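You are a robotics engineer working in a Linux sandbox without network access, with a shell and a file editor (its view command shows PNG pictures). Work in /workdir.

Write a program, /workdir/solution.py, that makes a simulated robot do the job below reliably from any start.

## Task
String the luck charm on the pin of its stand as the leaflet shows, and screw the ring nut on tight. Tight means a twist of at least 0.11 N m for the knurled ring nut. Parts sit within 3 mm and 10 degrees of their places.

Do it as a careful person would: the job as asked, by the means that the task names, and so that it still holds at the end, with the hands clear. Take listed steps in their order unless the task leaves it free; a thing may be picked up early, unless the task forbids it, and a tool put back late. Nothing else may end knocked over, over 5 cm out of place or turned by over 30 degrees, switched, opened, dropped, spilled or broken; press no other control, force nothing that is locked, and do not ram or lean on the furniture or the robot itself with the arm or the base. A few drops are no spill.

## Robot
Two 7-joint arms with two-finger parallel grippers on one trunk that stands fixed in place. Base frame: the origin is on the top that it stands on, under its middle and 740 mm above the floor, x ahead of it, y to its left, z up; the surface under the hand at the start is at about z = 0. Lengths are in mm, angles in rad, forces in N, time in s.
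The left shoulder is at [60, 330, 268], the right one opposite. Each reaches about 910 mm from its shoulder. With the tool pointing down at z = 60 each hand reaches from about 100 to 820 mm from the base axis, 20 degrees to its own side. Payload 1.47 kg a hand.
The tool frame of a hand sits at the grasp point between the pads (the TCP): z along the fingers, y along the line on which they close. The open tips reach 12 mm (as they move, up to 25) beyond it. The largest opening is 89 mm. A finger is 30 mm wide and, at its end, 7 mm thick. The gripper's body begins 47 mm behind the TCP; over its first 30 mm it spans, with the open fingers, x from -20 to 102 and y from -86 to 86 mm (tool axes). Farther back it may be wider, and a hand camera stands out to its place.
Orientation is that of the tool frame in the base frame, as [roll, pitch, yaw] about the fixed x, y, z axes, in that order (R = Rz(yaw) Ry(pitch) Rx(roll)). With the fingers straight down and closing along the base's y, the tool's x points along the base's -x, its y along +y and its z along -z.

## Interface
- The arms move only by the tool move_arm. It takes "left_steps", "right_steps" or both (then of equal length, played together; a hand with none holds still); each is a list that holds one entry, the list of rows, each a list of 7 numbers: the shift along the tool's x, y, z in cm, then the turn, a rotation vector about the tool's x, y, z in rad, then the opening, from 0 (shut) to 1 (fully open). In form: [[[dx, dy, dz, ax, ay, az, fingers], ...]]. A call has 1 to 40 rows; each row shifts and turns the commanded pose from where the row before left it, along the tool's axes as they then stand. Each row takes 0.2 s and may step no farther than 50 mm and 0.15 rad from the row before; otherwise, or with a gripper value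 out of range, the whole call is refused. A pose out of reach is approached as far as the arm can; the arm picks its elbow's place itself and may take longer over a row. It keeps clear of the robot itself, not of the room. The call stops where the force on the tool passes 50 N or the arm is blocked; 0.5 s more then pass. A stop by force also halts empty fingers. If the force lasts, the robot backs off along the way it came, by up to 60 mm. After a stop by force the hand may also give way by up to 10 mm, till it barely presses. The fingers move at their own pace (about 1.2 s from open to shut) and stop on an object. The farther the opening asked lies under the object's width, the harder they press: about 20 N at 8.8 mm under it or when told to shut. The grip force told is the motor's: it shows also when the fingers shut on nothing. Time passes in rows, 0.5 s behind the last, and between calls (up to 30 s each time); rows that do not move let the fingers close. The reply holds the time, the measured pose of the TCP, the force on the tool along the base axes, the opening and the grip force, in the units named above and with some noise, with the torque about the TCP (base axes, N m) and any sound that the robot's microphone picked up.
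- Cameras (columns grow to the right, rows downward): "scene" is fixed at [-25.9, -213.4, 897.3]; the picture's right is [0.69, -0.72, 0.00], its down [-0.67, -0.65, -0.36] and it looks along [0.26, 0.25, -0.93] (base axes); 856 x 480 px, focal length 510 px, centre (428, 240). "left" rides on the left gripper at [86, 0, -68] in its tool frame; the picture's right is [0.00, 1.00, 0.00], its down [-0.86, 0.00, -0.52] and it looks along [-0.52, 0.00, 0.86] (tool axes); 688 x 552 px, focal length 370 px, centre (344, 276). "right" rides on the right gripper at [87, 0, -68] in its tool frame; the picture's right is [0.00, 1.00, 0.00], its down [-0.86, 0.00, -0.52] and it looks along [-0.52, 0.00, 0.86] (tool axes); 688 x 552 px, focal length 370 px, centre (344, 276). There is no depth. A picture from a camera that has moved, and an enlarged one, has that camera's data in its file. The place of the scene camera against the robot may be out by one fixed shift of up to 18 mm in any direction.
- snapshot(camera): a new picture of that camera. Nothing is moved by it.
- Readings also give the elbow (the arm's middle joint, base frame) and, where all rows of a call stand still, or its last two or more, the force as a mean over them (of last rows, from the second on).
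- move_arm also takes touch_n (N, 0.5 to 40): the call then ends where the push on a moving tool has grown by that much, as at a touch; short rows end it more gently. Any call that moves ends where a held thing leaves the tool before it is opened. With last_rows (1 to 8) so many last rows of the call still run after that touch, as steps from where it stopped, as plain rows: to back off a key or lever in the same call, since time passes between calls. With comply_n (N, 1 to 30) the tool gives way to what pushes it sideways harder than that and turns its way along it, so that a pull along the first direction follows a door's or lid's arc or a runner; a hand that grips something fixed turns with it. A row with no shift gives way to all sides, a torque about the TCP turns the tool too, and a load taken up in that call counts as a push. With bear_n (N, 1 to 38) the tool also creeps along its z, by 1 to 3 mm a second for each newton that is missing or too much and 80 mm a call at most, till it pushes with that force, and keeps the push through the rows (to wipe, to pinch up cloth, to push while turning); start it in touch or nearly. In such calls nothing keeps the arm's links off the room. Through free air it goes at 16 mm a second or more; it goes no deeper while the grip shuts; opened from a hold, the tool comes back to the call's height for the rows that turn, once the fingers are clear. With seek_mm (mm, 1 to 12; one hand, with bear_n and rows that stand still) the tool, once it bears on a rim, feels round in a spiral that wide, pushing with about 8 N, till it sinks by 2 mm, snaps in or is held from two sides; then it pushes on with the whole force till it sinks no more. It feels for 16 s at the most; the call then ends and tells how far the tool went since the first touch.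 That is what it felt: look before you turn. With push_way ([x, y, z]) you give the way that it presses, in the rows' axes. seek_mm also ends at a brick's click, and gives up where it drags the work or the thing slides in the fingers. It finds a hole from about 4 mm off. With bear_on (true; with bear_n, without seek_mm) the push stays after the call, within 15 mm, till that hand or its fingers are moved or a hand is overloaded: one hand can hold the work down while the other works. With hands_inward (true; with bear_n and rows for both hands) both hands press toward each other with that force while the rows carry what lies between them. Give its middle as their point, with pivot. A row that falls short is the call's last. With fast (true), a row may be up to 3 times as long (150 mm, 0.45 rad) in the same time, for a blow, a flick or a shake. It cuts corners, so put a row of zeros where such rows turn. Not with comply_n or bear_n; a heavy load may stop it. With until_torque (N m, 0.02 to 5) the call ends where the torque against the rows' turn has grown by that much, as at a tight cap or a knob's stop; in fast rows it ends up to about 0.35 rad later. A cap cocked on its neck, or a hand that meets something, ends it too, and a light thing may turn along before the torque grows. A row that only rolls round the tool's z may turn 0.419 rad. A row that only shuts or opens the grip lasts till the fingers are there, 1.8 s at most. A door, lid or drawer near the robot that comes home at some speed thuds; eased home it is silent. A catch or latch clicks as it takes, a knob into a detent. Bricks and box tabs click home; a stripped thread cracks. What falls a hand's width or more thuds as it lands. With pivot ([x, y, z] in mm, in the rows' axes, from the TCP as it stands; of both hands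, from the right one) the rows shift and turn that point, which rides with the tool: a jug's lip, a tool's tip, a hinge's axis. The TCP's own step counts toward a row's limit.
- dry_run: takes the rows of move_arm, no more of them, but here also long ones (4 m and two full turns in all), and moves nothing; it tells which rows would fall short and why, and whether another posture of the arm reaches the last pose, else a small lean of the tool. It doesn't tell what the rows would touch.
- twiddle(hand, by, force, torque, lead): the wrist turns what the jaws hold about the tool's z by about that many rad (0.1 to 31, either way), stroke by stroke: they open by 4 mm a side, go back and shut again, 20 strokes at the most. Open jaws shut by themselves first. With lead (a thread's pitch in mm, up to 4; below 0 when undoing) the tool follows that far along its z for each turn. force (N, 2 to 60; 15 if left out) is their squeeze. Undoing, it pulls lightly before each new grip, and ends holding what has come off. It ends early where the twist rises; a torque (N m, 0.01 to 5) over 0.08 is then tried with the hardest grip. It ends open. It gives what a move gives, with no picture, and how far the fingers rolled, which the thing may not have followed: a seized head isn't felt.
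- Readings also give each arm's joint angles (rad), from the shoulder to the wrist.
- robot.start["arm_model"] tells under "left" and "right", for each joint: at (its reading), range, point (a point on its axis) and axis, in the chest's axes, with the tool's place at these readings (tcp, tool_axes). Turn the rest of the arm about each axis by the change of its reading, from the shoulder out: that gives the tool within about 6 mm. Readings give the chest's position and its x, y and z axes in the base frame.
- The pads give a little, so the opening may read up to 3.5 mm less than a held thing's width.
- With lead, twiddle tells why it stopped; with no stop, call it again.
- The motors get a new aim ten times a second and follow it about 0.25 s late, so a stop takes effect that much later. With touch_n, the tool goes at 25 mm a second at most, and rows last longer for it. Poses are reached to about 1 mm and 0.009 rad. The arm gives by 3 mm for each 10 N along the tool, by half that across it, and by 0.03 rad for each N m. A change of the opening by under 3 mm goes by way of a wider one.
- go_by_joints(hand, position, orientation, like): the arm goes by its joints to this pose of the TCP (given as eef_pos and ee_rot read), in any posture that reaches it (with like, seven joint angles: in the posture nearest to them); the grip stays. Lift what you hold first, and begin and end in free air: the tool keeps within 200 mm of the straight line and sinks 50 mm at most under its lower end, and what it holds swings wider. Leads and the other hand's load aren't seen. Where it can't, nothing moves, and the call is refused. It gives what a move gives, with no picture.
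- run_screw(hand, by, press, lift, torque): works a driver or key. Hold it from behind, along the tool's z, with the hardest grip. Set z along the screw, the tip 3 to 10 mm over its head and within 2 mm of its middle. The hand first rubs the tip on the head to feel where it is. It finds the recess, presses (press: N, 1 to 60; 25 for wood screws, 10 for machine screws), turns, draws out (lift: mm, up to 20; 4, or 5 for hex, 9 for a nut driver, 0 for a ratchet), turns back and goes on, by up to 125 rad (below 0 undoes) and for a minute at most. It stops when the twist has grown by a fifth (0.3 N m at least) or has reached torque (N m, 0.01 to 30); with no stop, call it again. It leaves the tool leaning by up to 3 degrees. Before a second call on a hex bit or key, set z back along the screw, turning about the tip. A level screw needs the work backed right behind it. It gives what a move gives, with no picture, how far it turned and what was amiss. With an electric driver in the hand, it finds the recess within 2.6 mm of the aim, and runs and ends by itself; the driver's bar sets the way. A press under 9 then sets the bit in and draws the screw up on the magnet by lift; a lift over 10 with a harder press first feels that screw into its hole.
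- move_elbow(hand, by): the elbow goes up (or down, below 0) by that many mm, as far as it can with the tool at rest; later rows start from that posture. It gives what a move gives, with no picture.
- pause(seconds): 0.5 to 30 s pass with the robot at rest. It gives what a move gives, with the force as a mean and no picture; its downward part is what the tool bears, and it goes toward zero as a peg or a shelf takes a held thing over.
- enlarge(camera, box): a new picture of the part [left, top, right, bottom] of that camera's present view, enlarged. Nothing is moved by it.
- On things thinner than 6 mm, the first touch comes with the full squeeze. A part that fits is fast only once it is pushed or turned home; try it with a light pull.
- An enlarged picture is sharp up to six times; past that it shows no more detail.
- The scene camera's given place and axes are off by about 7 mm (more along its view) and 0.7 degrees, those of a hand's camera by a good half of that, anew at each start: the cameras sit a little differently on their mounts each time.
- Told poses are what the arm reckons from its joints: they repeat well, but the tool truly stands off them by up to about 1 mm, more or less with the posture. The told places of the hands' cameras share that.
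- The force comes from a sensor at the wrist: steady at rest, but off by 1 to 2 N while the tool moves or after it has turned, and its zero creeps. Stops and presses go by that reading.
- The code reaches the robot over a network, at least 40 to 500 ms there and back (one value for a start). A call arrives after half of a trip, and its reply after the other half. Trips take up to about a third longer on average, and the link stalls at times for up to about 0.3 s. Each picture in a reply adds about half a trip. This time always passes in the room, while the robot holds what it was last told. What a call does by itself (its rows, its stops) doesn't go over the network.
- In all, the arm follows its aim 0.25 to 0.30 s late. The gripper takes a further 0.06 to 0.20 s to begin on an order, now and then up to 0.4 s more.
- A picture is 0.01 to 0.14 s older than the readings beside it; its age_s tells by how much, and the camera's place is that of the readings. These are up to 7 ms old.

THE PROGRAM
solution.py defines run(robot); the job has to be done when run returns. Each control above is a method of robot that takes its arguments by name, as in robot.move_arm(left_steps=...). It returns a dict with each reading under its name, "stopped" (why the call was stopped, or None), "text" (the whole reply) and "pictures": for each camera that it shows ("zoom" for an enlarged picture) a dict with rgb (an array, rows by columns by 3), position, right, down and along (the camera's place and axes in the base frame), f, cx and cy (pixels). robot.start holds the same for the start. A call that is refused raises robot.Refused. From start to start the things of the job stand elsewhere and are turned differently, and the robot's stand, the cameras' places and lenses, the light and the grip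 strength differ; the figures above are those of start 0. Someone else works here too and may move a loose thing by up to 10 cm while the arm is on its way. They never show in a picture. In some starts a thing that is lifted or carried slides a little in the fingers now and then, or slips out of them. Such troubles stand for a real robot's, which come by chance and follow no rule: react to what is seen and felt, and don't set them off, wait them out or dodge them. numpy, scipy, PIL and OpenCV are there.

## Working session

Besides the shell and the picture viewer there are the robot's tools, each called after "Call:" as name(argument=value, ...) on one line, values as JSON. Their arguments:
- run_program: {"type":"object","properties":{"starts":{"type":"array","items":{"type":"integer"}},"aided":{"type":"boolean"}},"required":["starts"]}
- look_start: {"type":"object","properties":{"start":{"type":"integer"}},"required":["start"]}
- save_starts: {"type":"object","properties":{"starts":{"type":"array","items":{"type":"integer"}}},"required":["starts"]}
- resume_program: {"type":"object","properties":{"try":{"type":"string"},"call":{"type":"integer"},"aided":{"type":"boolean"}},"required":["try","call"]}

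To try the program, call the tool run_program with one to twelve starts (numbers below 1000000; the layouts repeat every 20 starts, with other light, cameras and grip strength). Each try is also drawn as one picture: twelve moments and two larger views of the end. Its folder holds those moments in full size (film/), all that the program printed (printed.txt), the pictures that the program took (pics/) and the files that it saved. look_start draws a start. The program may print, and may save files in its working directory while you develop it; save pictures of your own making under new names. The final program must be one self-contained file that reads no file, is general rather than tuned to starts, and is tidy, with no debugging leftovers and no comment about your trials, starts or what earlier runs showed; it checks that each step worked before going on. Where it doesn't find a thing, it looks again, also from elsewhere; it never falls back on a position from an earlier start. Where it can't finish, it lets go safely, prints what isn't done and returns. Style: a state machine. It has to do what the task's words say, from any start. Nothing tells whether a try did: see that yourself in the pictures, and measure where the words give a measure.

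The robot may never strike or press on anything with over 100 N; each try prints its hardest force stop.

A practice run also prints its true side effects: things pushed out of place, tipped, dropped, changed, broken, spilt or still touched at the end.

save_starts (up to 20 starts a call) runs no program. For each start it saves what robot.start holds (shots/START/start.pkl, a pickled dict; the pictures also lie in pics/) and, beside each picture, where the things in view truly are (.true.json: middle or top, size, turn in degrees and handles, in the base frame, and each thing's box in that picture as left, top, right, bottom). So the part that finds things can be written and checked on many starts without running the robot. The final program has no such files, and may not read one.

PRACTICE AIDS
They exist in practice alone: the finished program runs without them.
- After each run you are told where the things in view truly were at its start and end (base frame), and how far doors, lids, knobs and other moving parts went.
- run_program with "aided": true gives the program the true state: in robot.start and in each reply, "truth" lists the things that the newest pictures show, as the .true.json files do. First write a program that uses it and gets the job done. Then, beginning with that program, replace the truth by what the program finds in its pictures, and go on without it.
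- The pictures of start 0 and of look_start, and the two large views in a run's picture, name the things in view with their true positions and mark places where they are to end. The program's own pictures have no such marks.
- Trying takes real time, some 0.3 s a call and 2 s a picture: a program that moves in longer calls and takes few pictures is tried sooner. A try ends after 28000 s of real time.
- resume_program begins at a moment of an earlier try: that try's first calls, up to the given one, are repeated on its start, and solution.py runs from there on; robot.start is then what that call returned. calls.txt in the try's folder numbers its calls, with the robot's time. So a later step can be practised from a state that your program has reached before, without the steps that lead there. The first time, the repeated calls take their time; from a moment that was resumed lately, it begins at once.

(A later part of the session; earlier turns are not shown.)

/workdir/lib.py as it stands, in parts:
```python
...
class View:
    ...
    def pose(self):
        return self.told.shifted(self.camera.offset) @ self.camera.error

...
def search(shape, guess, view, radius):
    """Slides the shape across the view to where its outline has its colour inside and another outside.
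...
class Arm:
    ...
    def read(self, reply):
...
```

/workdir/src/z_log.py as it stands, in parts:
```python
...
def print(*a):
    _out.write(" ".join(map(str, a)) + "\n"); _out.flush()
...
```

Call:
run_program(starts=[0,9,14,18,5,11], aided=true)

```text
start 0: the program ran to its end; ended at 2332 s after 1127 calls; force stops 0; side effects: ch coin on the floor; picture: runs/017_start0/film.png
truly, at the start (base frame, mm): stringing stand middle [245.0, -15.0, 106.0], turned 168.0 degrees; rosewood bead middle [367.0, 256.0, 9.0], turned -83.0 degrees; large brass coin middle [235.0, -150.0, 19.0], turned -90.0 degrees; jade disc middle [305.0, -150.0, 23.0], turned -90.0 degrees; lacquer bead middle [285.0, 221.0, 21.0], turned 12.0 degrees; jade disc middle [305.0, -225.0, 23.0], turned -90.0 degrees; large brass coin middle [235.0, -225.0, 19.0], turned -90.0 degrees; porcelain bead middle [173.0, 255.0, 9.0], turned 151.0 degrees; knurled ring nut middle [351.0, -90.0, 19.0], turned 176.0 degrees; luck charm leaflet middle [477.0, -54.0, 133.0], turned -90.0 degrees; coin board middle [270.0, -215.0, 11.0], turned -90.0 degrees; amber bead middle [308.0, 149.0, 18.0], turned -92.0 degrees; bead board middle [275.0, 215.0, 4.0], turned -92.0 degrees; onyx bead middle [243.0, 281.0, 17.0], turned -92.0 degrees
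truly, at the end (base frame, mm): stringing stand middle [245.0, -15.0, 106.0], turned 168.0 degrees; jade disc middle [111.0, -170.0, 5.0], turned -134.0 degrees; lacquer bead middle [285.0, 221.0, 21.0], turned 12.0 degrees; jade disc middle [305.0, -225.0, 23.0], turned -90.0 degrees; large brass coin middle [69.0, 54.0, 1.0], turned -29.0 degrees; porcelain bead middle [173.0, 255.0, 9.0], turned 151.0 degrees; knurled ring nut middle [-150.0, 416.0, 11.0], turned -66.0 degrees; amber bead middle [308.0, 149.0, 18.0], turned -92.0 degrees; bead board middle [275.0, 215.0, 4.0], turned -92.0 degrees; coin board middle [270.0, -215.0, 11.0], turned -90.0 degrees; onyx bead middle [243.0, 281.0, 17.0], turned -92.0 degrees; luck charm leaflet middle [477.0, -54.0, 133.0], turned -90.0 degrees

start 9: the program ran to its end; ended at 1975 s after 1032 calls; force stops 0; side effects: ch blue on the floor; ch red is still touched; picture: runs/017_start9/film.png
truly, at the start (base frame, mm): stringing stand middle [226.0, 188.0, 106.0], turned 101.0 degrees; rosewood bead middle [167.0, 457.0, 9.0], turned -132.0 degrees; large brass coin middle [235.0, 50.0, 19.0], turned -90.0 degrees; jade disc middle [305.0, 50.0, 23.0], turned -90.0 degrees; lacquer bead middle [339.0, 196.0, 13.0], turned 94.0 degrees; jade disc middle [305.0, -25.0, 23.0], turned -90.0 degrees; large brass coin middle [235.0, -25.0, 19.0], turned -90.0 degrees; porcelain bead middle [213.0, 395.0, 17.0], turned -62.0 degrees; knurled ring nut middle [360.0, -188.0, 19.0], turned -33.0 degrees; luck charm leaflet middle [476.0, 194.0, 133.0], turned -89.0 degrees; amber bead middle [317.0, 335.0, 18.0], turned -89.0 degrees; coin board middle [270.0, -15.0, 11.0], turned -90.0 degrees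; bead board middle [281.0, 400.0, 4.0], turned -89.0 degrees; onyx bead middle [245.0, 464.0, 17.0], turned -89.0 degrees
truly, at the end (base frame, mm): stringing stand middle [226.0, 188.0, 106.0], turned 101.0 degrees; rosewood bead middle [204.0, 196.0, 34.0], turned -44.0 degrees; large brass coin middle [224.0, -215.0, 1.0], turned 111.0 degrees; jade disc middle [107.0, 71.0, 5.0], turned -144.0 degrees; lacquer bead middle [467.0, -65.0, 38.0], turned -9.0 degrees; jade disc middle [305.0, -24.0, 23.0], turned -90.0 degrees; large brass coin middle [291.0, -168.0, 1.0], turned 149.0 degrees; knurled ring nut middle [360.0, -188.0, 19.0], turned -33.0 degrees; coin board middle [270.0, -15.0, 11.0], turned -90.0 degrees; luck charm leaflet middle [477.0, 194.0, 133.0], turned -89.0 degrees; onyx bead middle [245.0, 464.0, 17.0], turned -89.0 degrees; bead board middle [281.0, 400.0, 4.0], turned -89.0 degrees; amber bead middle [317.0, 335.0, 18.0], turned -89.0 degrees

start 14: the program ran to its end; ended at 1853 s after 951 calls; force stops 0; side effects: ch coin on the floor; ch wood is still touched; picture: runs/017_start14/film.png
truly, at the start (base frame, mm): stringing stand middle [172.0, -1.0, 106.0], turned -91.0 degrees; rosewood bead middle [126.0, 136.0, 9.0], turned 171.0 degrees; large brass coin middle [185.0, -150.0, 19.0], turned -90.0 degrees; jade disc middle [255.0, -150.0, 23.0], turned -90.0 degrees; lacquer bead middle [344.0, 273.0, 13.0], turned 102.0 degrees; jade disc middle [255.0, -225.0, 23.0], turned -90.0 degrees; large brass coin middle [185.0, -225.0, 19.0], turned -90.0 degrees; knurled ring nut middle [313.0, -258.0, 19.0], turned 126.0 degrees; luck charm leaflet middle [418.0, -4.0, 133.0], turned -87.0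 degrees; bead board middle [220.0, 185.0, 4.0], turned -90.0 degrees
truly, at the end (base frame, mm): stringing stand middle [172.0, -1.0, 106.0], turned -91.0 degrees; jade disc middle [255.0, -150.0, 23.0], turned -90.0 degrees; lacquer bead middle [344.0, 273.0, 13.0], turned 102.0 degrees; jade disc middle [255.0, -225.0, 23.0], turned -90.0 degrees; large brass coin middle [166.0, -32.0, 26.0], turned 177.0 degrees; porcelain bead middle [237.0, 168.0, 17.0], turned 132.0 degrees; knurled ring nut middle [313.0, -258.0, 19.0], turned 126.0 degrees; amber bead middle [255.0, 120.0, 18.0], turned -90.0 degrees; bead board middle [220.0, 185.0, 4.0], turned -90.0 degrees; onyx bead middle [185.0, 250.0, 17.0], turned -90.0 degrees; coin board middle [220.0, -215.0, 11.0], turned -90.0 degrees; luck charm leaflet middle [418.0, -4.0, 133.0], turned -87.0 degrees

start 18: the program ran to its end; ended at 1753 s after 973 calls; force stops 0; side effects: ch nut was dropped, not set down; picture: runs/017_start18/film.png
truly, at the start (base frame, mm): stringing stand middle [284.0, 85.0, 106.0], turned -109.0 degrees; rosewood bead middle [135.0, 146.0, 9.0], turned 43.0 degrees; large brass coin middle [235.0, -50.0, 19.0], turned -90.0 degrees; jade disc middle [305.0, -50.0, 23.0], turned -90.0 degrees; lacquer bead middle [351.0, 224.0, 13.0], turned 14.0 degrees; jade disc middle [305.0, -125.0, 23.0], turned -90.0 degrees; large brass coin middle [235.0, -125.0, 19.0], turned -90.0 degrees; porcelain bead middle [380.0, 387.0, 9.0], turned 29.0 degrees; knurled ring nut middle [307.0, -189.0, 27.0], turned 46.0 degrees; luck charm leaflet middle [480.0, 85.0, 133.0], turned -90.0 degrees; coin board middle [270.0, -115.0, 11.0], turned -90.0 degrees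; amber bead middle [293.0, 249.0, 18.0], turned -88.0 degrees; bead board middle [256.0, 313.0, 4.0], turned -88.0 degrees; onyx bead middle [218.0, 376.0, 17.0], turned -88.0 degrees
truly, at the end (base frame, mm): stringing stand middle [284.0, 85.0, 106.0], turned -109.0 degrees; rosewood bead middle [135.0, 146.0, 9.0], turned 43.0 degrees; large brass coin middle [382.0, 123.0, 13.0], turned -61.0 degrees; jade disc middle [305.0, -50.0, 23.0], turned -90.0 degrees; lacquer bead middle [377.0, -602.0, 11.0], turned -156.0 degrees; jade disc middle [305.0, -125.0, 23.0], turned -90.0 degrees; large brass coin middle [235.0, -125.0, 19.0], turned -90.0 degrees; porcelain bead middle [380.0, 387.0, 9.0], turned 29.0 degrees; knurled ring nut middle [349.0, 177.0, 19.0], turned -136.0 degrees; amber bead middle [292.0, 249.0, 18.0], turned -88.0 degrees; onyx bead middle [217.0, 377.0, 17.0], turned -89.0 degrees; bead board middle [254.0, 313.0, 4.0], turned -88.0 degrees; coin board middle [270.0, -115.0, 11.0], turned -90.0 degrees; luck charm leaflet middle [481.0, 85.0, 133.0], turned -90.0 degrees

start 5: the program ran to its end; ended at 2011 s after 849 calls; force stops 0; side effects: ch blue is still touched; ch nut was dropped, not set down; picture: runs/017_start5/film.png
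truly, at the start (base frame, mm): stringing stand middle [281.0, -116.0, 106.0], turned -84.0 degrees; rosewood bead middle [349.0, 73.0, 17.0], turned 74.0 degrees; large brass coin middle [285.0, -250.0, 19.0], turned -90.0 degrees; jade disc middle [355.0, -250.0, 23.0], turned -90.0 degrees; lacquer bead middle [338.0, 250.0, 13.0], turned 165.0 degrees; jade disc middle [355.0, -325.0, 23.0], turned -90.0 degrees; large brass coin middle [285.0, -325.0, 19.0], turned -90.0 degrees; porcelain bead middle [401.0, -135.0, 9.0], turned -41.0 degrees; knurled ring nut middle [293.0, -467.0, 19.0], turned 163.0 degrees; luck charm leaflet middle [530.0, -115.0, 133.0], turned -90.0 degrees; amber bead middle [337.0, 24.0, 18.0], turned -85.0 degrees; coin board middle [320.0, -315.0, 11.0], turned -90.0 degrees; bead board middle [297.0, 86.0, 4.0], turned -85.0 degrees; onyx bead middle [257.0, 148.0, 17.0], turned -85.0 degrees
truly, at the end (base frame, mm): stringing stand middle [281.0, -116.0, 106.0], turned -84.0 degrees; rosewood bead middle [349.0, 73.0, 17.0], turned 74.0 degrees; large brass coin middle [284.0, -251.0, 19.0], turned -83.0 degrees; jade disc middle [354.0, -250.0, 23.0], turned -88.0 degrees; lacquer bead middle [338.0, 250.0, 13.0], turned 165.0 degrees; jade disc middle [355.0, -325.0, 23.0], turned -90.0 degrees; large brass coin middle [285.0, -325.0, 19.0], turned -90.0 degrees; porcelain bead middle [292.0, 340.0, 33.0], turned -177.0 degrees; knurled ring nut middle [371.0, -185.0, 11.0], turned 119.0 degrees; onyx bead middle [257.0, 148.0, 17.0], turned -85.0 degrees; bead board middle [297.0, 86.0, 4.0], turned -85.0 degrees; amber bead middle [338.0, 25.0, 18.0], turned -85.0 degrees; coin board middle [320.0, -315.0, 11.0], turned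 -90.0 degrees; red t-shirt middle [199.0, 657.0, 43.0], its own corners (two of the hem, then the upper outer ends) [[118.0, 669.0, 7.0], [207.0, 684.0, 6.0], [218.0, 557.0, 6.0], [145.0, 733.0, 7.0]], the middle of its top edge [287.0, 597.0, 7.0], 16% lying open; bamboo washing basket middle [100.0, 650.0, 38.0], turned -90.0 degrees; checked towel middle [-6.0, 650.0, 22.0], its own corners [[-98.0, 749.0, 31.0], [-98.0, 543.0, 34.0], [89.0, 556.0, 6.0], [100.0, 767.0, 6.0]], 36% lying open

start 11: the program ran to its end; ended at 596 s after 399 calls; force stops 0; side effects: none; picture: runs/017_start11/film.png
truly, at the start (base frame, mm): stringing stand middle [289.0, -67.0, 106.0], turned 173.0 degrees; rosewood bead middle [374.0, 268.0, 9.0], turned -87.0 degrees; large brass coin middle [335.0, -200.0, 19.0], turned -90.0 degrees; jade disc middle [405.0, -200.0, 23.0], turned -90.0 degrees; lacquer bead middle [435.0, 149.0, 21.0], turned -94.0 degrees; jade disc middle [405.0, -275.0, 23.0], turned -90.0 degrees; large brass coin middle [335.0, -275.0, 19.0], turned -90.0 degrees; porcelain bead middle [411.0, -89.0, 9.0], turned 173.0 degrees; knurled ring nut middle [320.0, -428.0, 19.0], turned 146.0 degrees; luck charm leaflet middle [564.0, -80.0, 133.0], turned -89.0 degrees; amber bead middle [405.0, 70.0, 18.0], turned -90.0 degrees; coin board middle [370.0, -265.0, 11.0], turned -90.0 degrees; bead board middle [370.0, 135.0, 4.0], turned -90.0 degrees; onyx bead middle [335.0, 200.0, 17.0], turned -90.0 degrees
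truly, at the end (base frame, mm): stringing stand middle [289.0, -67.0, 106.0], turned 173.0 degrees; rosewood bead middle [374.0, 268.0, 9.0], turned -87.0 degrees; large brass coin middle [307.0, 12.0, 14.0], turned -66.0 degrees; jade disc middle [405.0, -200.0, 23.0], turned -90.0 degrees; lacquer bead middle [435.0, 149.0, 21.0], turned -94.0 degrees; jade disc middle [405.0, -275.0, 23.0], turned -90.0 degrees; large brass coin middle [335.0, -275.0, 19.0], turned -90.0 degrees; porcelain bead middle [411.0, -89.0, 9.0], turned 173.0 degrees; knurled ring nut middle [320.0, -428.0, 19.0], turned 146.0 degrees; amber bead middle [405.0, 70.0, 18.0], turned -90.0 degrees; bead board middle [370.0, 135.0, 4.0], turned -90.0 degrees; onyx bead middle [335.0, 200.0, 17.0], turned -90.0 degrees; luck charm leaflet middle [564.0, -80.0, 133.0], turned -89.0 degrees; coin board middle [370.0, -265.0, 11.0], turned -90.0 degrees
```

```bash
cd /workdir && python3 sd.py 017 | cut -c1-900
```

```text
== runs/017_start0
 rose:
 ring: g
    #50 drop [236 -14 261]: <#78 MISSED ([-150.0, 416.0, 11.0], 90, -66.0) e386> g [#84 e384 t90/90] [#86 e384 t90/90] !!#86 APPROACH: it is not where it was!! <#115 MISSED ([-150.0, 416.0, 11.0], 90, -66.0) e441> g [#121 e441 t0/90] !!#121 APPROACH: it is not where it was!! <#150 MISSED ([-150.0, 416.0, 11.0], 90, -66.0) e446> g [#156 e436 t0/90] [#158 e423 t23/90] g [#165 e444 t109/90] !!#167 APPROACH: the left arm was stopped by something in its way!! <#196 MISSED ([-150.0, 416.0, 11.0], 90, -66.0) e447> g [#202 e447 t0/90] !!#202 APPROACH: it is not where it was!! <#231 MISSED ([-150.0, 416.0, 11.0], 90, -66.0) e446> g [#237 e447 t0/90] !!#237 APPROACH: it is not where it was!! <#266 MISSED ([-150.0, 416.0, 11.0], 90, -66.0) e447> g [#272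 e447 t0/90] !!#272 APPROACH: it is not where it was!! <#301 MISSED ([-150.0, 416.0, 11.0], 90, -66.0) e447> g [#307 e441 t0/90] [#310 e441 t0/90] !
 jade: g
    #504 drop [291 -18 255]: g(Gr p-0.4 c4.6) [#538 e6 t0/0] g(Gr p-0.4 c3.1) [#547 e6 t0/0] OK1
    #564 drop [256 -52 262]: g(Gr p0.1 c3.55) t61 t61 g(Gr p0.4 c3.27) t61 t61 PUT_DOWN g(Gr p-0.3 c2.03) OK2
 bras: g
    #675 drop [234 -35 254]: <#730 MISSED ([-835.0, -58.0, -722.0], 90, 0.0) e999> g OK1
    #754 drop [226  -9 254]: <#809 MISSED ([-835.0, -58.0, -722.0], 90, 0.0) e914> g(Tl p1.0 c5.05) [#815 e14 t52/0] [#817 e14 t52/0] !!#817 APPROACH: it is not where it was!! <#873 MISSED ([-835.0, -58.0, -722.0], 90, 0.0) e914> g(Tr p1.0 c5.22) [#880 e4 t0/0] !!#880 APPROACH: it is not where it was!! <#935 MISSED ([-835.0, -58.0, -722.0], 90, 0.0) e914> g(Tl p0.9 c5.51) !!#943 APPROACH: it is not where it was!! <#999 MISSED ([-835.0, -58.0, -722.0], 90, 0.0) e914> g(Tr p0.9 c5.81) [#1006 e12 t43/0] [#1008 e12 t43/0] !!#1008 APPROACH: it is not where it was!! <#1063 MISSED ([-835.0, -58.0, -722.0], 90, 0.0) e914> g(Tl p1.0 c5.05) !!#1071 APPROACH: it is not where it was!! <#1127 MISSED ([-835.0, -58.0, -722.0], 90, 0.0) e914> | Not done: brass coin, rosewood
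== runs/017_start11
 rose:
 bras: g
    #50 drop [313 -34 253]: g(Tr p-0.4 c4.46) DRAW_OUT !!#94 DRAW_OUT: it had to be drawn into the open first!! !!#97 RECOVER: the right arm fell short of its aim!! !!#100 RECOVER: the right arm fell short of its aim!! !!#103 RECOVER: the right arm fell short of its aim!! !!#106 RECOVER: the right arm fell short of its aim!! !!#109 RECOVER: the right arm fell short of its aim!! !!#112 RECOVER: the right arm fell short of its aim!! !!#115 RECOVER: the right arm fell short of its aim!! !!#118 RECOVER: the right arm fell short of its aim!! !!#121 RECOVER: the right arm fell short of its aim!! !!#124 RECOVER: the right arm fell short of its aim!! !!#127 RECOVER: the right arm fell short of its aim!! GIVE_UP
 ring: !!#130 APPROACH: the right arm fell short of its aim!! !!#133 RECOVER: the right arm fell short of its aim!! !!#136 RECOVER: the right arm fell short of its aim!! !!#139 RECOVER: the right arm fell short of its aim!! !!#142 RECOVER: the right arm fell short of its aim!! !!#145 RECOVER: the right arm fell short of its aim!! !!#148 RECOVER: the right arm fell short of its aim!! !!#151 RECOVER: the right arm fell short of its aim!! !!#154 RECOVER: the right arm fell short of its aim!! !!#157 RECOVER: the right arm fell short of its aim!! !!#160 RECOVER: the right arm fell short of its aim!! !!#163 RECOVER: the right arm fell short of its aim!! !!#166 RECOVER: the right arm fell short of its aim!! GIVE_UP
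 bras: !!#169 APPROACH: the right arm fell short of its aim!! !!#172 RECOVER: the right arm fell short of its aim!! !!#175 RECOVER: the right arm fell short of its aim!! !!#178 RECOVER: the right arm fell short of its aim!! !!#181 RECOVER: the right arm fell short of its aim!! !!#184 RECOVER: the right arm fell short of its aim!! !!#187 RECOVER: the right arm fell short of its aim!! !!#190 RECOVER: the right arm fell short of its aim!! !!#193 RECOVER: the right arm fell short of its aim!! !!#196 RECOVER: the right arm fell short of its aim!! !!#199 RECOVER: the right arm fell short of its aim!! !!#202 RECOVER: the right arm fell short of its aim!! !!#205 RECOVER: the right arm fell short of its aim!! GIVE_UP
 rose: !!#207 APPROACH: the right arm fell short of its aim!! !!#210 RECOVER: the right arm fell short of its aim!! !!#213 RECOVER: the right arm fell short of its aim!! !!#216 RECOVER: the right arm fell short of its aim!! !!#219 RECOVER: the right arm fell short of its aim!! !!#222 RECOVER: the right arm fell short of its aim!! !!#225 RECOVER: the right arm fell short of its aim!! !!#228 RECOVER: the right arm fell short of its aim!! !!#231 RECOVER: the right arm fell short of its aim!! !!#234 RECOVER: the right arm fell short of its aim!! !!#237 RECOVER: the right arm fell short of its aim!! !!#240 RECOVER: the right arm fell short of its aim!! !!#243 RECOVER: the right arm fell short of its aim!! GIVE_UP
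 porc: !!#246 APPROACH: the right arm fell short of its aim!! !!#249 RECOVER: the right arm fell short of its aim!! !!#252 RECOVER: the right arm fell short of its aim!! !!#255 RECOVER: the right arm fell short of its aim!! !!#258 RECOVER: the right arm fell short of its aim!! !!#261 RECOVER: the right arm fell short of its aim!! !!#264 RECOVER: the right arm fell short of its aim!! !!#267 RECOVER: the right arm fell short of its aim!! !!#270 RECOVER: the right arm fell short of its aim!! !!#273 RECOVER: the right arm fell short of its aim!! !!#276 RECOVER: the right arm fell short of its aim!! !!#279 RECOVER: the right arm fell short of its aim!! !!#282 RECOVER: the right arm fell short of its aim!! GIVE_UP
 jade: !!#285 APPROACH: the right arm fell short of its aim!! !!#288 RECOVER: the right arm fell short of its aim!! !!#291 RECOVER: the right arm fell short of its aim!! !!#294 RECOVER: the right arm fell short of its aim!! !!#297 RECOVER: the right arm fell short of its aim!! !!#300 RECOVER: the right arm fell short of its aim!! !!#303 RECOVER: the right arm fell short of its aim!! !!#306 RECOVER: the right arm fell short of its aim!! !!#309 RECOVER: the right arm fell short of its aim!! !!#312 RECOVER: the right arm fell short of its aim!! !!#315 RECOVER: the right arm fell short of its aim!! !!#318 RECOVER: the right arm fell short of its aim!! !!#321 RECOVER: the right arm fell short of its aim!! GIVE_UP
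 lacq: !!#323 APPROACH: the right arm fell short of its aim!! !!#326 RECOVER: the right arm fell short of its aim!! !!#329 RECOVER: the right arm fell short of its aim!! !!#332 RECOVER: the right arm fell short of its aim!! !!#335 RECOVER: the right arm fell short of its aim!! !!#338 RECOVER: the right arm fell short of its aim!! !!#341 RECOVER: the right arm fell short of its aim!! !!#344 RECOVER: the right arm fell short of its aim!! !!#347 RECOVER: the right arm fell short of its aim!! !!#350 RECOVER: the right arm fell short of its aim!! !!#353 RECOVER: the right arm fell short of its aim!! !!#356 RECOVER: the right arm fell short of its aim!! !!#359 RECOVER: the right arm fell short of its aim!! GIVE_UP
 ring: !!#362 APPROACH: the right arm fell short of its aim!! !!#365 RECOVER: the right arm fell short of its aim!! !!#368 RECOVER: the right arm fell short of its aim!! !!#371 RECOVER: the right arm fell short of its aim!! !!#374 RECOVER: the right arm fell short of its aim!! !!#377 RECOVER: the right arm fell short of its aim!! !!#380 RECOVER: the right arm fell short of its aim!! !!#383 RECOVER: the right arm fell short of its aim!! !!#386 RECOVER: the right arm fell short of its aim!! !!#389 RECOVER: the right arm fell short of its aim!! !!#392 RECOVER: the right arm fell short of its aim!! !!#395 RECOVER: the right arm fell short of its aim!! !!#398 RECOVER: the right arm fell short of its aim!! GIVE_UP | Not done: ring nut, rosewood b
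== runs/017_start14
 rose:
 bras: g
    #50 drop [167 -29 253]: <#104 MISSED ([-1860.0, -630.0, -722.0], 90, -168.0) e999> g(Gr p-0.3 c0.73) OK1
    #129 drop [199  26 255]: <#182 MISSED ([-1860.0, -630.0, -722.0], 90, -168.0) e999> g g(Gl p0.1 c1.77) g(Gr p0.0 c3.36) OK1 !!#241 FIND_PIN: the right arm was stopped in row 1 (right hand): the held th!! <#295 MISSED ([-1860.0, -630.0, -722.0], 90, -168.0) e999> g g(Gr p0.0 c3.3) OK1
 rose: g(Gl p0.2 c0.66) !!#363 PICK: the fingers have shut to 14 mm!! g(Gl p-0.3 c1.09)
    #414 drop [111 -32 266]: <#469 MISSED ([44.0, -7.0, 55.0], 0, 149.0) e999> !!#469 APPROACH: it is nowhere to be seen!! <#523 MISSED ([44.0, -7.0, 55.0], 0, 149.0) e999> !!#523 APPROACH: it is nowhere to be seen!! <#577 MISSED ([44.0, -7.0, 55.0], 0, 149.0) e999>
 bras: g g(Gr p0.0 c3.3)
    #628 drop [154 -23 259]: <#681 MISSED ([-1860.0, -630.0, -722.0], 90, -168.0) e999> !!#681 APPROACH: no hand can get at it!! <#735 MISSED ([-1860.0, -630.0, -722.0], 90, -168.0) e999> !!#735 APPROACH: no hand can get at it!! <#789 MISSED ([-1860.0, -630.0, -722.0], 90, -168.0) e999> !!#789 APPROACH: no hand can get at it!! <#843 MISSED ([-1860.0, -630.0, -722.0], 90, -168.0) e999> !!#843 APPROACH: no hand can get at it!! <#897 MISSED ([-1860.0, -630.0, -722.0], 90, -168.0) e999> !!#897 APPROACH: no hand can get at it!! <#951 MISSED ([-1860.0, -630.0, -722.0], 90, -168.0) e999> | Not done: brass coin, rosewood
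== runs/017_start18
 rose:
 ring: g
    #51 drop [271 149 263]: g(Gl p-0.3 c1.43) [#84 e6 t0/0] [#86 e6 t0/0] OK1
    #102 drop [278 103 263]: g(Gl p-0.4 c1.72) [#136 e5 t109/111] t111 g(Gl p1.0 c3.04) [#145 e6 t111/111] [#147 e6 t110/111] g(Gl p1.0 c3.25) [#154 e5 t110/111] [#156 e5 t110/111] PUT_DOWN !!#167 PUT_DOWN: it found no way there; nothing moved!! <#193 MISSED ([302.0, 322.0, 288.0], 82, 11.0) e999>
 lacq: g [#199 e241 t0/83] !!#199 APPROACH: it is not where it was!! g(Gl p-0.6 c2.46) t83 t83 g(Gl p-0.5 c4.37) t83 t83 PUT_DOWN g(Gl p0.2 c0.63) [#303 e68 t0/0] !!#303 APPROACH: it is not where it was!! g(Gl p-0.6 c1.59) PUT_DOWN g
    #404 drop [297  65 264]: !!#432 APPROACH: no hand can get at it!! !!#459 APPROACH: no hand can get at it!! !!#486 APPROACH: no hand can get at it!! !!#513 APPROACH: no hand can get at it!! !!#540 APPROACH: no hand can get at it!!
 bras: g
    #592 drop [345  76 253]: !!#619 APPROACH: no hand can get at it!! !!#646 APPROACH: no hand can get at it!! !!#673 APPROACH: no hand can get at it!! !!#700 APPROACH: no hand can get at it!! !!#727 APPROACH: no hand can get at it!! !!#754 APPROACH: no hand can get at it!! !!#781 APPROACH: no hand can get at it!! !!#808 APPROACH: no hand can get at it!! !!#835 APPROACH: no hand can get at it!! !!#862 APPROACH: no hand can get at it!! !!#889 APPROACH: no hand can get at it!! | Not done: brass coin, rosewood
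== runs/017_start5
 rose:
 ring: g
    #51 drop [ 271 -157  262]: g(Gr p-0.5 c2.4) [#85 e6 t0/0] OK1
    #103 drop [246 -60 265]: g t90 t90 g(Gr p-0.3 c5.55) t90 t90 !!#154 PICK: the fingers have shut to 24 mm!! g t89 t89 g(Gl p-0.5 c5.29) t89 t89 PUT_DOWN g OK3 g
    #263 drop [ 323 -114  261]: g(Gr p-0.1 c3.73) t90 t90 g(Tr p-0.4 c8.95) t90 t90 DRAW_OUT !!#317 DRAW_OUT: it had to be drawn into the open first!! g(Gr p-0.1 c3.73) t90 t90 g(Tr p-0.4 c8.96) t90 t90 DRAW_OUT !!#370 DRAW_OUT: it had to be drawn into the open first!! g(Gr p-0.1 c1.41) t90 t90 g(Tr p-0.2 c8.76) t90 t90 DRAW_OUT !!#423 DRAW_OUT: it had to be drawn into the open first!! g(Gr p-0.1 c1.41) t90 t90 g(Tr p-0.3 c8.86) t90 t90 DRAW_OUT !!#476 DRAW_OUT: it had to be drawn into the open first!! g(Gr p0.0 c0.61) t90 t90 g(Gr p0.0 c6.68) t90 t90 g(Gr p0.0 c8.31) t90 t90 !!#534 PICK: the right arm was stopped by something in its way!!
 porc: g(Gr p0.0 c0.75)
    #585 drop [ 318 -128  261]: g(Gr p0.0 c0.59) t83 t83 g(Gr p0.0 c6.63) t83 t83 PUT_DOWN g t83 [#653 e66 t84/0] !!#653 APPROACH: it is not where it was!! g OK3
    #704 drop [ 341 -135  262]: g(Gl p0.3 c5.1) t83 t83 g(Gl p0.4 c6.49) t83 t83 PUT_DOWN !!#764 PUT_DOWN: the left arm fell short of its aim!! <#791 MISSED ([297.0, 347.0, 289.0], 91, 13.0) e755> PUT_DOWN g(Gr p-0.5 c3.2) [#805 e751 t0/0] !!#805 APPROACH: it is not where it was!! g OK5 | Not done: porcelain bead, rose
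== runs/017_start9
 rose:
 jade: g
    #51 drop [281 181 254]: g(Gl p-0.6 c3.66) [#85 e6 t0/0] OK1
    #103 drop [196 215 262]: g(Gl p-0.3 c2.15) [#137 e6 t0/0] OK1
 rose: g(Gl p-0.3 c1.08)
    #178 drop [207 216 264]: !!#206 APPROACH: no hand can get at it!! !!#233 APPROACH: no hand can get at it!! !!#260 APPROACH: no hand can get at it!! !!#287 APPROACH: no hand can get at it!! !!#314 APPROACH: no hand can get at it!!
 bras: g
    #364 drop [206 174 252]: g t18 t18 g(Gl p0.0 c0.79) t18 t18 OK1
    #425 drop [235 174 254]: g g(Gr p0.0 c1.35) !!#480 PICK: the right arm was stopped in row 3 (right hand): the held thing !! g g(Gr p0.0 c1.35) OK2 !!#537 FIND_PIN: the right arm was stopped in row 12 (right hand): the held t!! g g(Gr p0.0 c1.36) OK1
 porc: g(Gl p-0.3 c1.19)
    #624 drop [174 173 264]: <#680 MISSED ([-537.0, 380.0, -729.0], 83, 34.0) e999> !!#680 APPROACH: it is nowhere to be seen!! <#735 MISSED ([-537.0, 380.0, -729.0], 83, 34.0) e999> !!#735 APPROACH: it is nowhere to be seen!! <#790 MISSED ([-537.0, 380.0, -729.0], 83, 34.0) e999>
 lacq: g
    #813 drop [208 178 263]: g OK1
    #864 drop [226 218 263]: g(Gl p0.0 c0.9) t83 t83 g(Gl p0.9 c4.33) t83 t83 PUT_DOWN !!#921 PUT_DOWN: the left arm was stopped (left hand): the held thing left th!! g t83 t83 g(Gl p0.0 c6.41) t83 t83 PUT_DOWN g t83 t83 g(Gr p-0.5 c2.43) t83 t83 h0.39 PUT_DOWN g(Gr p-0.2 c0.62) OK5 | Not done: lacquer bead, rosewo
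```

```bash
cd /workdir && cat > p.sh <<'E'
#!/bin/bash
awk -v a=$2 -v b=$3 '/^ *#[0-9]+/{n=substr($1,2)+0} n>=a&&n<=b' runs/$1/out.txt | grep -v '^seen' | sed 's/the commanded pose[^]]*//; s/the force on the tool changed by as much as was asked/TOUCH/; s/^ *//' | cut -c1-${4:-300}; echo
E
chmod +x p.sh; ./p.sh 017_start11 79 100; ./p.sh 017_start5 308 317; ./p.sh 017_start18 163 168; ./p.sh 017_start5 760 764; ./p.sh 016_start8 978 982
```

```text
#79 dry_run  every row is in reach
#80 139s go_by_joints r 0  [309.4, -10.0, 305.1] F [0.0, -1.5, -0.6] T -0.01 w 47.6 0.1 [ 0.8  0.1  0.2  1.7 -0.1  1.7 -0.3] 
#81 dry_run  every row is in reach
grasp Tright [310.  -10.   21.1] -1.83 -0.4 -4 20.0 -8.79 4.46
#82 140s move_arm r 4  [310.2, -10.6, 246.7] F [-0.4, -1.1, -0.5] T 0.0 w 4.8 0.1 [ 0.8  0.1  0.2  1.8 -0.1  1.6 -0.3] 
#83 142s move_arm r 3 {'touch_n': 7.0} [310.5, -10.4, 211.2] F [0.1, 0.1, -0.1] T -0.01 w 5.3 0.0 [ 0.8  0.1  0.2  1.9 -0.1  1.5 -0.3] 
#84 enlarge {'camera': 'right'} 
LOOSE [309.89  -7.91  28.32] [0. 0. 1.] truth [([310.0, -9.0, 26.0], 0, -68.0), ([335.0, -275.0, 19.0], 0, -90.0)]
#85 148s move_arm r 6 {'touch_n': 7.0} [310.3, -8.4, 107.8] F [-0.2, 0.0, 0.1] T 0.01 w 5.3 0.0 [ 0.8  0.3  0.2  2.1 -0.2  1.2 -0.2] 
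#86 enlarge {'camera': 'right'} 
LOOSE [310.12  -7.76  27.74] [0. 0. 1.] truth [([310.0, -9.0, 26.0], 0, -68.0), ([335.0, -275.0, 19.0], 0, -90.0)]
#87 dry_run  every row is in reach
STATE DRAW_OUT brass coin
#88 dry_run  every row is in reach
HAUL [310.12  -7.76  27.74] [-30.    51.96   0.  ]
#89 152s move_arm r 3 {'touch_n': 7.0} [309.6, -7.3, 68.5] F [-0.1, 0.2, 0.0] T 0.01 w 5.3 0.2 [ 0.8  0.3  0.2  2.1 -0.2  1.1 -0.2] 
#90 156s move_arm r 17 {'touch_n': 4.0} [310.1, -7.5, 56.4] F [-0.1, -0.2, 0.3] T 0.01 w 4.8 0.0 [ 0.8  0.4  0.2  2.1 -0.2  1.1 -0.2] ["stopped in row 13 (right hand): TOUCH; ]
#91 157s move_arm r 7 {'touch_n': 4.0} [310.1, -7.5, 56.2] F [-0.1, 0.0, 0.6] T 0.0 w 2.8 0.2 [ 0.8  0.4  0.2  2.1 -0.2  1.1 -0.2] ["stopped in row 4 (right hand): TOUCH; ]
#92 158s move_arm r 3  [310.2, -7.3, 56.0] F [-1.0, -1.4, 4.9] T 0.0 w 2.8 0.1 [ 0.8  0.4  0.2  2.1 -0.2  1.1 -0.2] 
#93 162s move_arm r 16 {'touch_n': 10.0} [278.3, 44.2, 54.8] F [0.1, 0.1, 0.2] T -0.01 w 4.8 0.1 [ 0.9  0.4  0.2  2.  -0.2  1.1 -0.1] 
#94 164s move_arm r 5  [278.6, 44.2, 75.3] F [0.2, 0.2, 0.0] T -0.02 w 4.8 0.0 [ 0.9  0.4  0.2  2.  -0.2  1.2 -0.1] 
Setback with the brass coin in DRAW_OUT: it had to be drawn into the open first
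STATE RECOVER brass coin
#95 166s pause r 0 {'seconds': 2.0} [278.6, 44.2, 75.2] F [0.1, 0.1, -0.2] T -0.02 w 4.8 0.1 [ 0.9  0.4  0.2  2.  -0.2  1.2 -0.1] 
#96 168s move_arm r 1  [278.7, 44.1, 75.1] F [0.1, 0.2, -0.2] T -0.01 w 47.1 0.1 [ 0.9  0.4  0.2  2.  -0.2  1.2 -0.1] 
#97 170s move_arm r 11  [278.4, 44.2, 264.1] F [0.2, 0.0, -0.2] T -0.03 w 47.1 0.1 [ 0.8  0.2  0.3  1.7 -0.1  1.7 -0.2] ['right hand out of reach, approached as far as the arm can: row 9 (row 9: the arm would meet the other arm; short by 19.0 mm and 0.0 rad)']
Setback with the brass coin in RECOVER: the right arm fell short of its aim
STATE RECOVER brass coin
#98 173s pause r 0 {'seconds': 2.0} [278.3, 44.3, 263.8] F [0.3, 0.2, 0.0] T -0.02 w 47.1 0.0 [ 0.8  0.2  0.3  1.7 -0.1  1.7 -0.2] 
#99 174s move_arm r 1  [278.4, 44.3, 263.8] F [0.1, 0.0, 0.3] T -0.02 w 47.1 0.1 [ 0.8  0.2  0.3  1.7 -0.1  1.7 -0.2] 
#100 174s move_arm r 3  [278.4, 44.3, 263.8] F [0.0, 0.4, -0.1] T -0.01 w 47.1 0.1 [ 0.8  0.2  0.3  1.7 -0.1  1.7 -0.2] ['right hand out of reach, approached as far as the arm can: row 1 (row 1: the arm would meet the other arm; short by 21.0 mm and 0.0 rad)']
Setback with the brass coin in RECOVER: the right arm fell short of its aim
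STATE RECOVER brass coin

#308 739s move_arm r 6 {'touch_n': 7.0} [281.4, -193.3, 100.3] F [-0.2, 0.2, 0.2] T 0.0 w 5.6 0.0 [ 0.2 -0.4  0.1  2.8  0.5  1.   0.8] 
#309 enlarge {'camera': 'right'} 
LOOSE [ 283.28 -195.78   10.83] [ 0.91  0.42 -0.01] truth [([293.0, -191.0, 11.0], 90, -64.0)]
#310 dry_run  every row is in reach
STATE DRAW_OUT ring nut
#311 dry_run  every row is in reach
HAUL [ 283.28 -195.78   10.83] [45.  0.  0.]
#312 748s move_arm r 3 {'touch_n': 7.0} [280.5, -192.7, 60.3] F [0.1, 0.2, -0.2] T 0.02 w 5.2 0.0 [ 0.2 -0.2  0.1  2.8  0.5  0.8  0.7] 
#313 751s move_arm r 16 {'touch_n': 4.0} [281.3, -193.5, 50.0] F [-0.1, -0.1, 0.6] T -0.01 w 5.6 0.1 [ 0.2 -0.2  0.1  2.8  0.6  0.8  0.7] ["stopped in row 11 (right hand): TOUCH; ]
#314 753s move_arm r 8 {'touch_n': 4.0} [281.3, -193.4, 50.0] F [-0.2, -0.4, 0.6] T -0.01 w 5.6 0.3 [ 0.2 -0.2  0.1  2.8  0.6  0.8  0.7] ["stopped in row 3 (right hand): TOUCH; ]
#315 754s move_arm r 3  [281.5, -193.2, 49.6] F [-0.4, -1.4, 5.1] T -0.01 w 5.6 0.1 [ 0.2 -0.2  0.1  2.8  0.6  0.8  0.7] 
#316 758s move_arm r 12 {'touch_n': 10.0} [326.5, -193.1, 49.2] F [-0.1, 0.1, 0.0] T -0.01 w 5.2 0.1 [ 0.2 -0.   0.1  2.7  0.5  0.8  0.6] 
#317 760s move_arm r 5  [326.2, -192.9, 69.0] F [0.0, 0.2, -0.4] T 0.01 w 5.2 0.1 [ 0.2 -0.1  0.1  2.7  0.5  0.8  0.7] 
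Setback with the ring nut in DRAW_OUT: it had to be drawn into the open first
STATE RECOVER ring nut

#163 306s move_arm l 1  [226.9, 55.8, 51.1] F [0.0, 0.0, 1.5] T -0.01 w 22.0 25.8 [ 1.2  0.5  0.3  2.2 -0.6  1.5  2.9] 
expected [-9.46  0.08 21.79] [-0.8   0.05 -0.6 ]
#164 308s move_arm l 8  [227.3, 56.0, 75.7] F [-0.1, 0.0, -0.6] T -0.03 w 22.0 26.1 [ 1.2  0.4  0.3  2.2 -0.6  1.5  2.9] 
#165 enlarge {'camera': 'left'} 
held [-6.02 -0.55 18.64] [-0.8 -0.  -0.6] 0.74
STATE FIND_PIN ring nut
STATE PUT_DOWN ring nut
#166 dry_run  every row is in reach
#167 312s move_arm l 11  [227.7, 56.9, 305.1] F [0.2, 0.0, -0.5] T 0.01 w 22.0 25.6 [ 1.2  0.   0.3  2.  -0.6  2.   2.5] 
! go_by_joints refused it found no way there; nothing moved
Setback with the ring nut in PUT_DOWN: it found no way there; nothing moved
STATE RECOVER ring nut
#168 314s pause r 0 {'seconds': 2.0} [300.2, -330.1, 304.9] F [-0.4, 0.3, 0.5] T 0.04 w 32.4 0.1 [ 0.2 -0.7  0.2  2.4 -0.3  1.6  2.1] 
STATE SURVEY ring nut

#760 dry_run  left hand would fall short: row 9, 10, 11, 12 (row 9: the arm would meet the other arm; short by 4.0 mm and 0.017 rad; no clear posture reaches the last pose from here; it does with the tool turned by [-0.227, 0.035, -0.14] rad about the base axes)
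#761 dry_run  every row is in reach
#762 1821s move_arm l 12  [383.6, -149.7, 305.1] F [-0.1, -0.2, -0.5] T -0.02 w 21.7 24.8 [ 0.7  0.4  0.1  1.3  0.3  1.5 -1.8] 
#763 1823s go_by_joints l 0  [199.6, -230.5, 304.5] F [-1.4, -1.4, 0.6] T 0.16 w 21.7 24.8 [ 1.3  0.   0.1  2.  -0.5  0.7 -2.3] 
#764 1824s move_arm l 11 {'touch_n': 7.0} [199.9, -229.5, 301.6] F [0.3, 0.0, 0.0] T 0.0 w 21.7 24.6 [ 1.3  0.   0.1  2.  -0.5  0.7 -2.3] ['left hand out of reach, approached as far as the arm can: row 1 (row 1: the arm would meet the other arm; short by 21.0 mm and 0.0 rad)']
Setback with the porcelain bead in PUT_DOWN: the left arm fell short of its aim
STATE RECOVER porcelain bead

#978 1528s move_arm r 8  [134.0, -26.3, 56.5] F [-0.1, -0.4, -0.5] T 0.0 w 22.1 21.4 [ 1.3  0.3  0.   2.3 -0.1  1.2 -0. ] 
#979 enlarge {'camera': 'right'} 
held [ 7.01  0.6  21.52] [ 0.84 -0.   -0.54] 0.67
STATE FIND_PIN ring nut
STATE PUT_DOWN ring nut
#980 dry_run  every row is in reach
#981 1532s move_arm r 11  [135.3, -25.0, 305.1] F [0.2, -0.4, -0.4] T -0.02 w 22.1 21.5 [ 1.3 -0.   0.1  1.9 -0.   1.9 -0.1] 
! go_by_joints refused it found no way there; nothing moved
Setback with the ring nut in PUT_DOWN: it found no way there; nothing moved
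STATE RECOVER ring nut
#982 1536s pause r 0 {'seconds': 2.0} [135.3, -25.1, 304.8] F [0.0, -0.1, -0.2] T 0.01 w 22.1 21.0 [ 1.3 -0.   0.1  1.9 -0.   1.9 -0.1] 
STATE SURVEY ring nut
```

```bash
cd /workdir && python3 - <<'E'
import glob,re
for f in sorted(glob.glob('runs/01[67]*/out.txt')):
    L=open(f).read().split('\n')
    for i,l in enumerate(L):
        if "bear_n" in l:
            o=f[5:17]+' '+l.split()[0]
            g=lambda l:(re.search(r'\[[-\d.]+, [-\d.]+, ([-\d.]+)\] F \[[-\d.]+, [-\d.]+, ([-\d.]+)\].* w ([\d.]+) ([\d.]+)',l).groups())
            o+=' before %s/%s'%g(L[i-1])[:2]+' press %s/%s'%g(l)[:2]+' grip %s/%s w%s %s'%g(L[i+2])
            t0=int(l.split()[1][:-1])
            for m in L[i+3:i+60]:
                if m.startswith('held'): o+=' '+m[:60]
                if 'left the tool' in m or 'slipped' in m: o+=' LOST '+(str(int(m.split()[1][:-1])-t0) if m.split()[0][0]=='#' else ''); break
                if m.startswith('DROP from') or m.startswith('STATE APP'): break
            print(o)
E
grep -h FLAT runs/014*/out.txt | cut -c1-120
```

```text
016_start12/ #842 before 32.6/1.0 press 32.4/11.3 grip 33.3/14.3 w35.6 23.4 held [ 0.62  0.15 24.47] [ 0.01 -0.   -1.  ] 0.87 LOST 25
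016_start19/ #752 before 33.2/-0.4 press 32.9/13.3 grip 33.9/12.3 w35.6 22.4 held [ 0.76 -1.56 24.69] [ 0.   -0.01 -1.  ] 0.87
016_start2/o #417 before 32.2/0.8 press 32.1/14.0 grip 33.1/14.4 w36.1 22.8 held [-0.41 -0.08 23.26] [ 0.01 -0.   -1.  ] 0.84 LOST 9
016_start2/o #471 before 32.4/0.6 press 32.0/11.7 grip 32.8/14.1 w35.6 24.3 held [ 4.23  0.16 23.48] [ 0.01 -0.   -1.  ] 0.86
017_start14/ #219 before 31.9/0.5 press 31.4/12.1 grip 32.8/11.9 w36.0 18.1 held [-0.35 -0.2  23.74] [ 0.01 -0.01 -1.  ] 0.87 LOST 19
017_start14/ #325 before 31.8/3.5 press 31.9/11.3 grip 32.3/12.2 w35.6 19.4 held [ 1.02 -0.54 23.64] [ 0.  0. -1.] 0.9
017_start14/ #616 before 31.8/0.6 press 31.3/9.9 grip 32.6/12.0 w35.6 20.9 held [ 0.46 -0.28 23.48] [ 0.    0.01 -1.  ] 0.91
017_start9/o #477 before 32.0/0.5 press 31.9/11.5 grip 32.9/11.4 w36.0 20.7 LOST 4
017_start9/o #531 before 31.9/1.1 press 31.7/11.4 grip 32.7/14.5 w35.5 21.0 held [ 0.81  0.63 22.39] [ 0. -0. -1.] 0.88 LOST 8
017_start9/o #588 before 31.9/0.4 press 31.8/11.5 grip 33.0/13.5 w36.0 21.9 held [ 0.43  0.48 22.59] [ 0.01  0.01 -1.  ] 0.88
FLAT 0 10 11 z 34.1 35.1 F [-0.4 -0.1  0.7] [-0.3  0.   3.6] w 35.5
FLAT 0 4 11 z 33.8 35.1 F [0.  0.3 0.1] [-0.7  1.6  2.5] w 35.5
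FLAT 12 10 4 z 34.3 34.8 F [-3.4 -1.5 13.2] [-4.7 -0.6 14.4] w 35.5
FLAT 12 4 4 z 34.5 34.9 F [-3.6 -1.3 15.5] [-3.6 -1.7 15.8] w 35.5
FLAT 28 10 4 z 34.1 35.0 F [-7.4 -6.8 31. ] [-13.2  -1.1  35.8] w 35.2
FLAT 0 10 11 z 32.8 33.9 F [0.  0.  0.3] [-2.5  0.4  4.2] w 35.2
FLAT 0 4 11 z 32.9 33.6 F [-0.4 -0.1  0.1] [-1.7 -0.1  3.2] w 35.5
FLAT 12 10 4 z 33.0 33.5 F [-1.3 -1.1 10.3] [-2.6 -1.6 14.7] w 35.5
FLAT 12 4 4 z 32.8 33.5 F [-1.4 -1.9 10.2] [-2.2 -3.  13.5] w 35.5
FLAT 28 10 4 z 32.4 33.2 F [-6.  -8.9 28.8] [-13.3  -6.2  33.3] w 35.5
FLAT 0 10 11 z 22.6 23.8 F [0.2 0.2 2. ] [-2.2  1.1  6.3] w 35.8
FLAT 0 4 11 z 22.6 23.7 F [-0.1  0.2  2.8] [-1.2  0.1  6.5] w 35.8
FLAT 12 10 4 z 23.2 23.9 F [-3.3 -1.4 10.7] [-2.5  0.2 12.5] w 35.8
FLAT 12 4 4 z 23.2 23.7 F [-2.9 -1.5 10.8] [-2.4  0.6 12.3] w 35.8
FLAT 28 10 4 z 22.7 23.6 F [-8.  -2.3 28. ] [-8.7 -0.4 31. ] w 35.8
FLAT 0 10 11 z 22.9 24.1 F [1.  0.8 2.8] [-2.2  0.8  7.4] w 35.8
FLAT 0 4 11 z 22.8 24.1 F [-1.4  0.1  3.4] [-1.6  0.5  7. ] w 35.8
FLAT 12 10 4 z 23.4 24.1 F [-4.8  0.6 13.2] [-2.   1.9 11.7] w 35.8
FLAT 12 4 4 z 23.5 24.1 F [-4.1 -1.5 12.7] [-3.1 -1.6 12.4] w 35.8
FLAT 28 10 4 z 23.1 24.1 F [-9.6 -1.  28. ] [0.4 0.1 0.1] w 35.8
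FLAT 28 4 4 z 23.1 23.9 F [-10.2  -1.   28.3] [-7.6  0.5 26.9] w 35.5
FLAT 0 10 11 z 23.0 24.1 F [-0.1  0.4  2.7] [-0.7 -1.6  5.9] w 35.5
FLAT 0 4 11 z 22.9 24.0 F [-0.5  0.2  2.6] [-0.4  2.   6.1] w 35.5
FLAT 12 10 4 z 23.6 24.0 F [-3.3  0.8 11.7] [-5.4  1.7 16.2] w 35.5
FLAT 12 4 4 z 23.4 24.2 F [-4.4  1.2 12.9] [-2.7  4.3 12.7] w 35.5
FLAT 28 10 4 z 23.0 24.0 F [-7.4  2.4 27.4] [-6.5  2.7 29. ] w 35.5
FLAT 0 10 11 z 22.8 24.2 F [-0.2 -1.4  2.6] [-1.3  0.6  7.3] w 35.5
FLAT 0 4 11 z 22.8 24.0 F [-0.8  0.1  3. ] [-0.6  3.1  6.5] w 35.5
FLAT 12 10 4 z 23.7 24.0 F [-3.8  0.7 10.4] [-3.6 -2.2 12.3] w 35.5
FLAT 12 4 4 z 23.4 24.1 F [-4.7  0.1 13.2] [-4.1 -1.8 12.5] w 35.5
FLAT 28 10 4 z 23.1 23.9 F [-9.4 -0.9 26.3] [-8.9  4.2 29. ] w 35.5
FLAT 0 10 11 z 23.6 24.8 F [0.2 0.  0.1] [ 0.6 -0.6  4.3] w 36.1
FLAT lost 3 it has slipped out of the fingers
```

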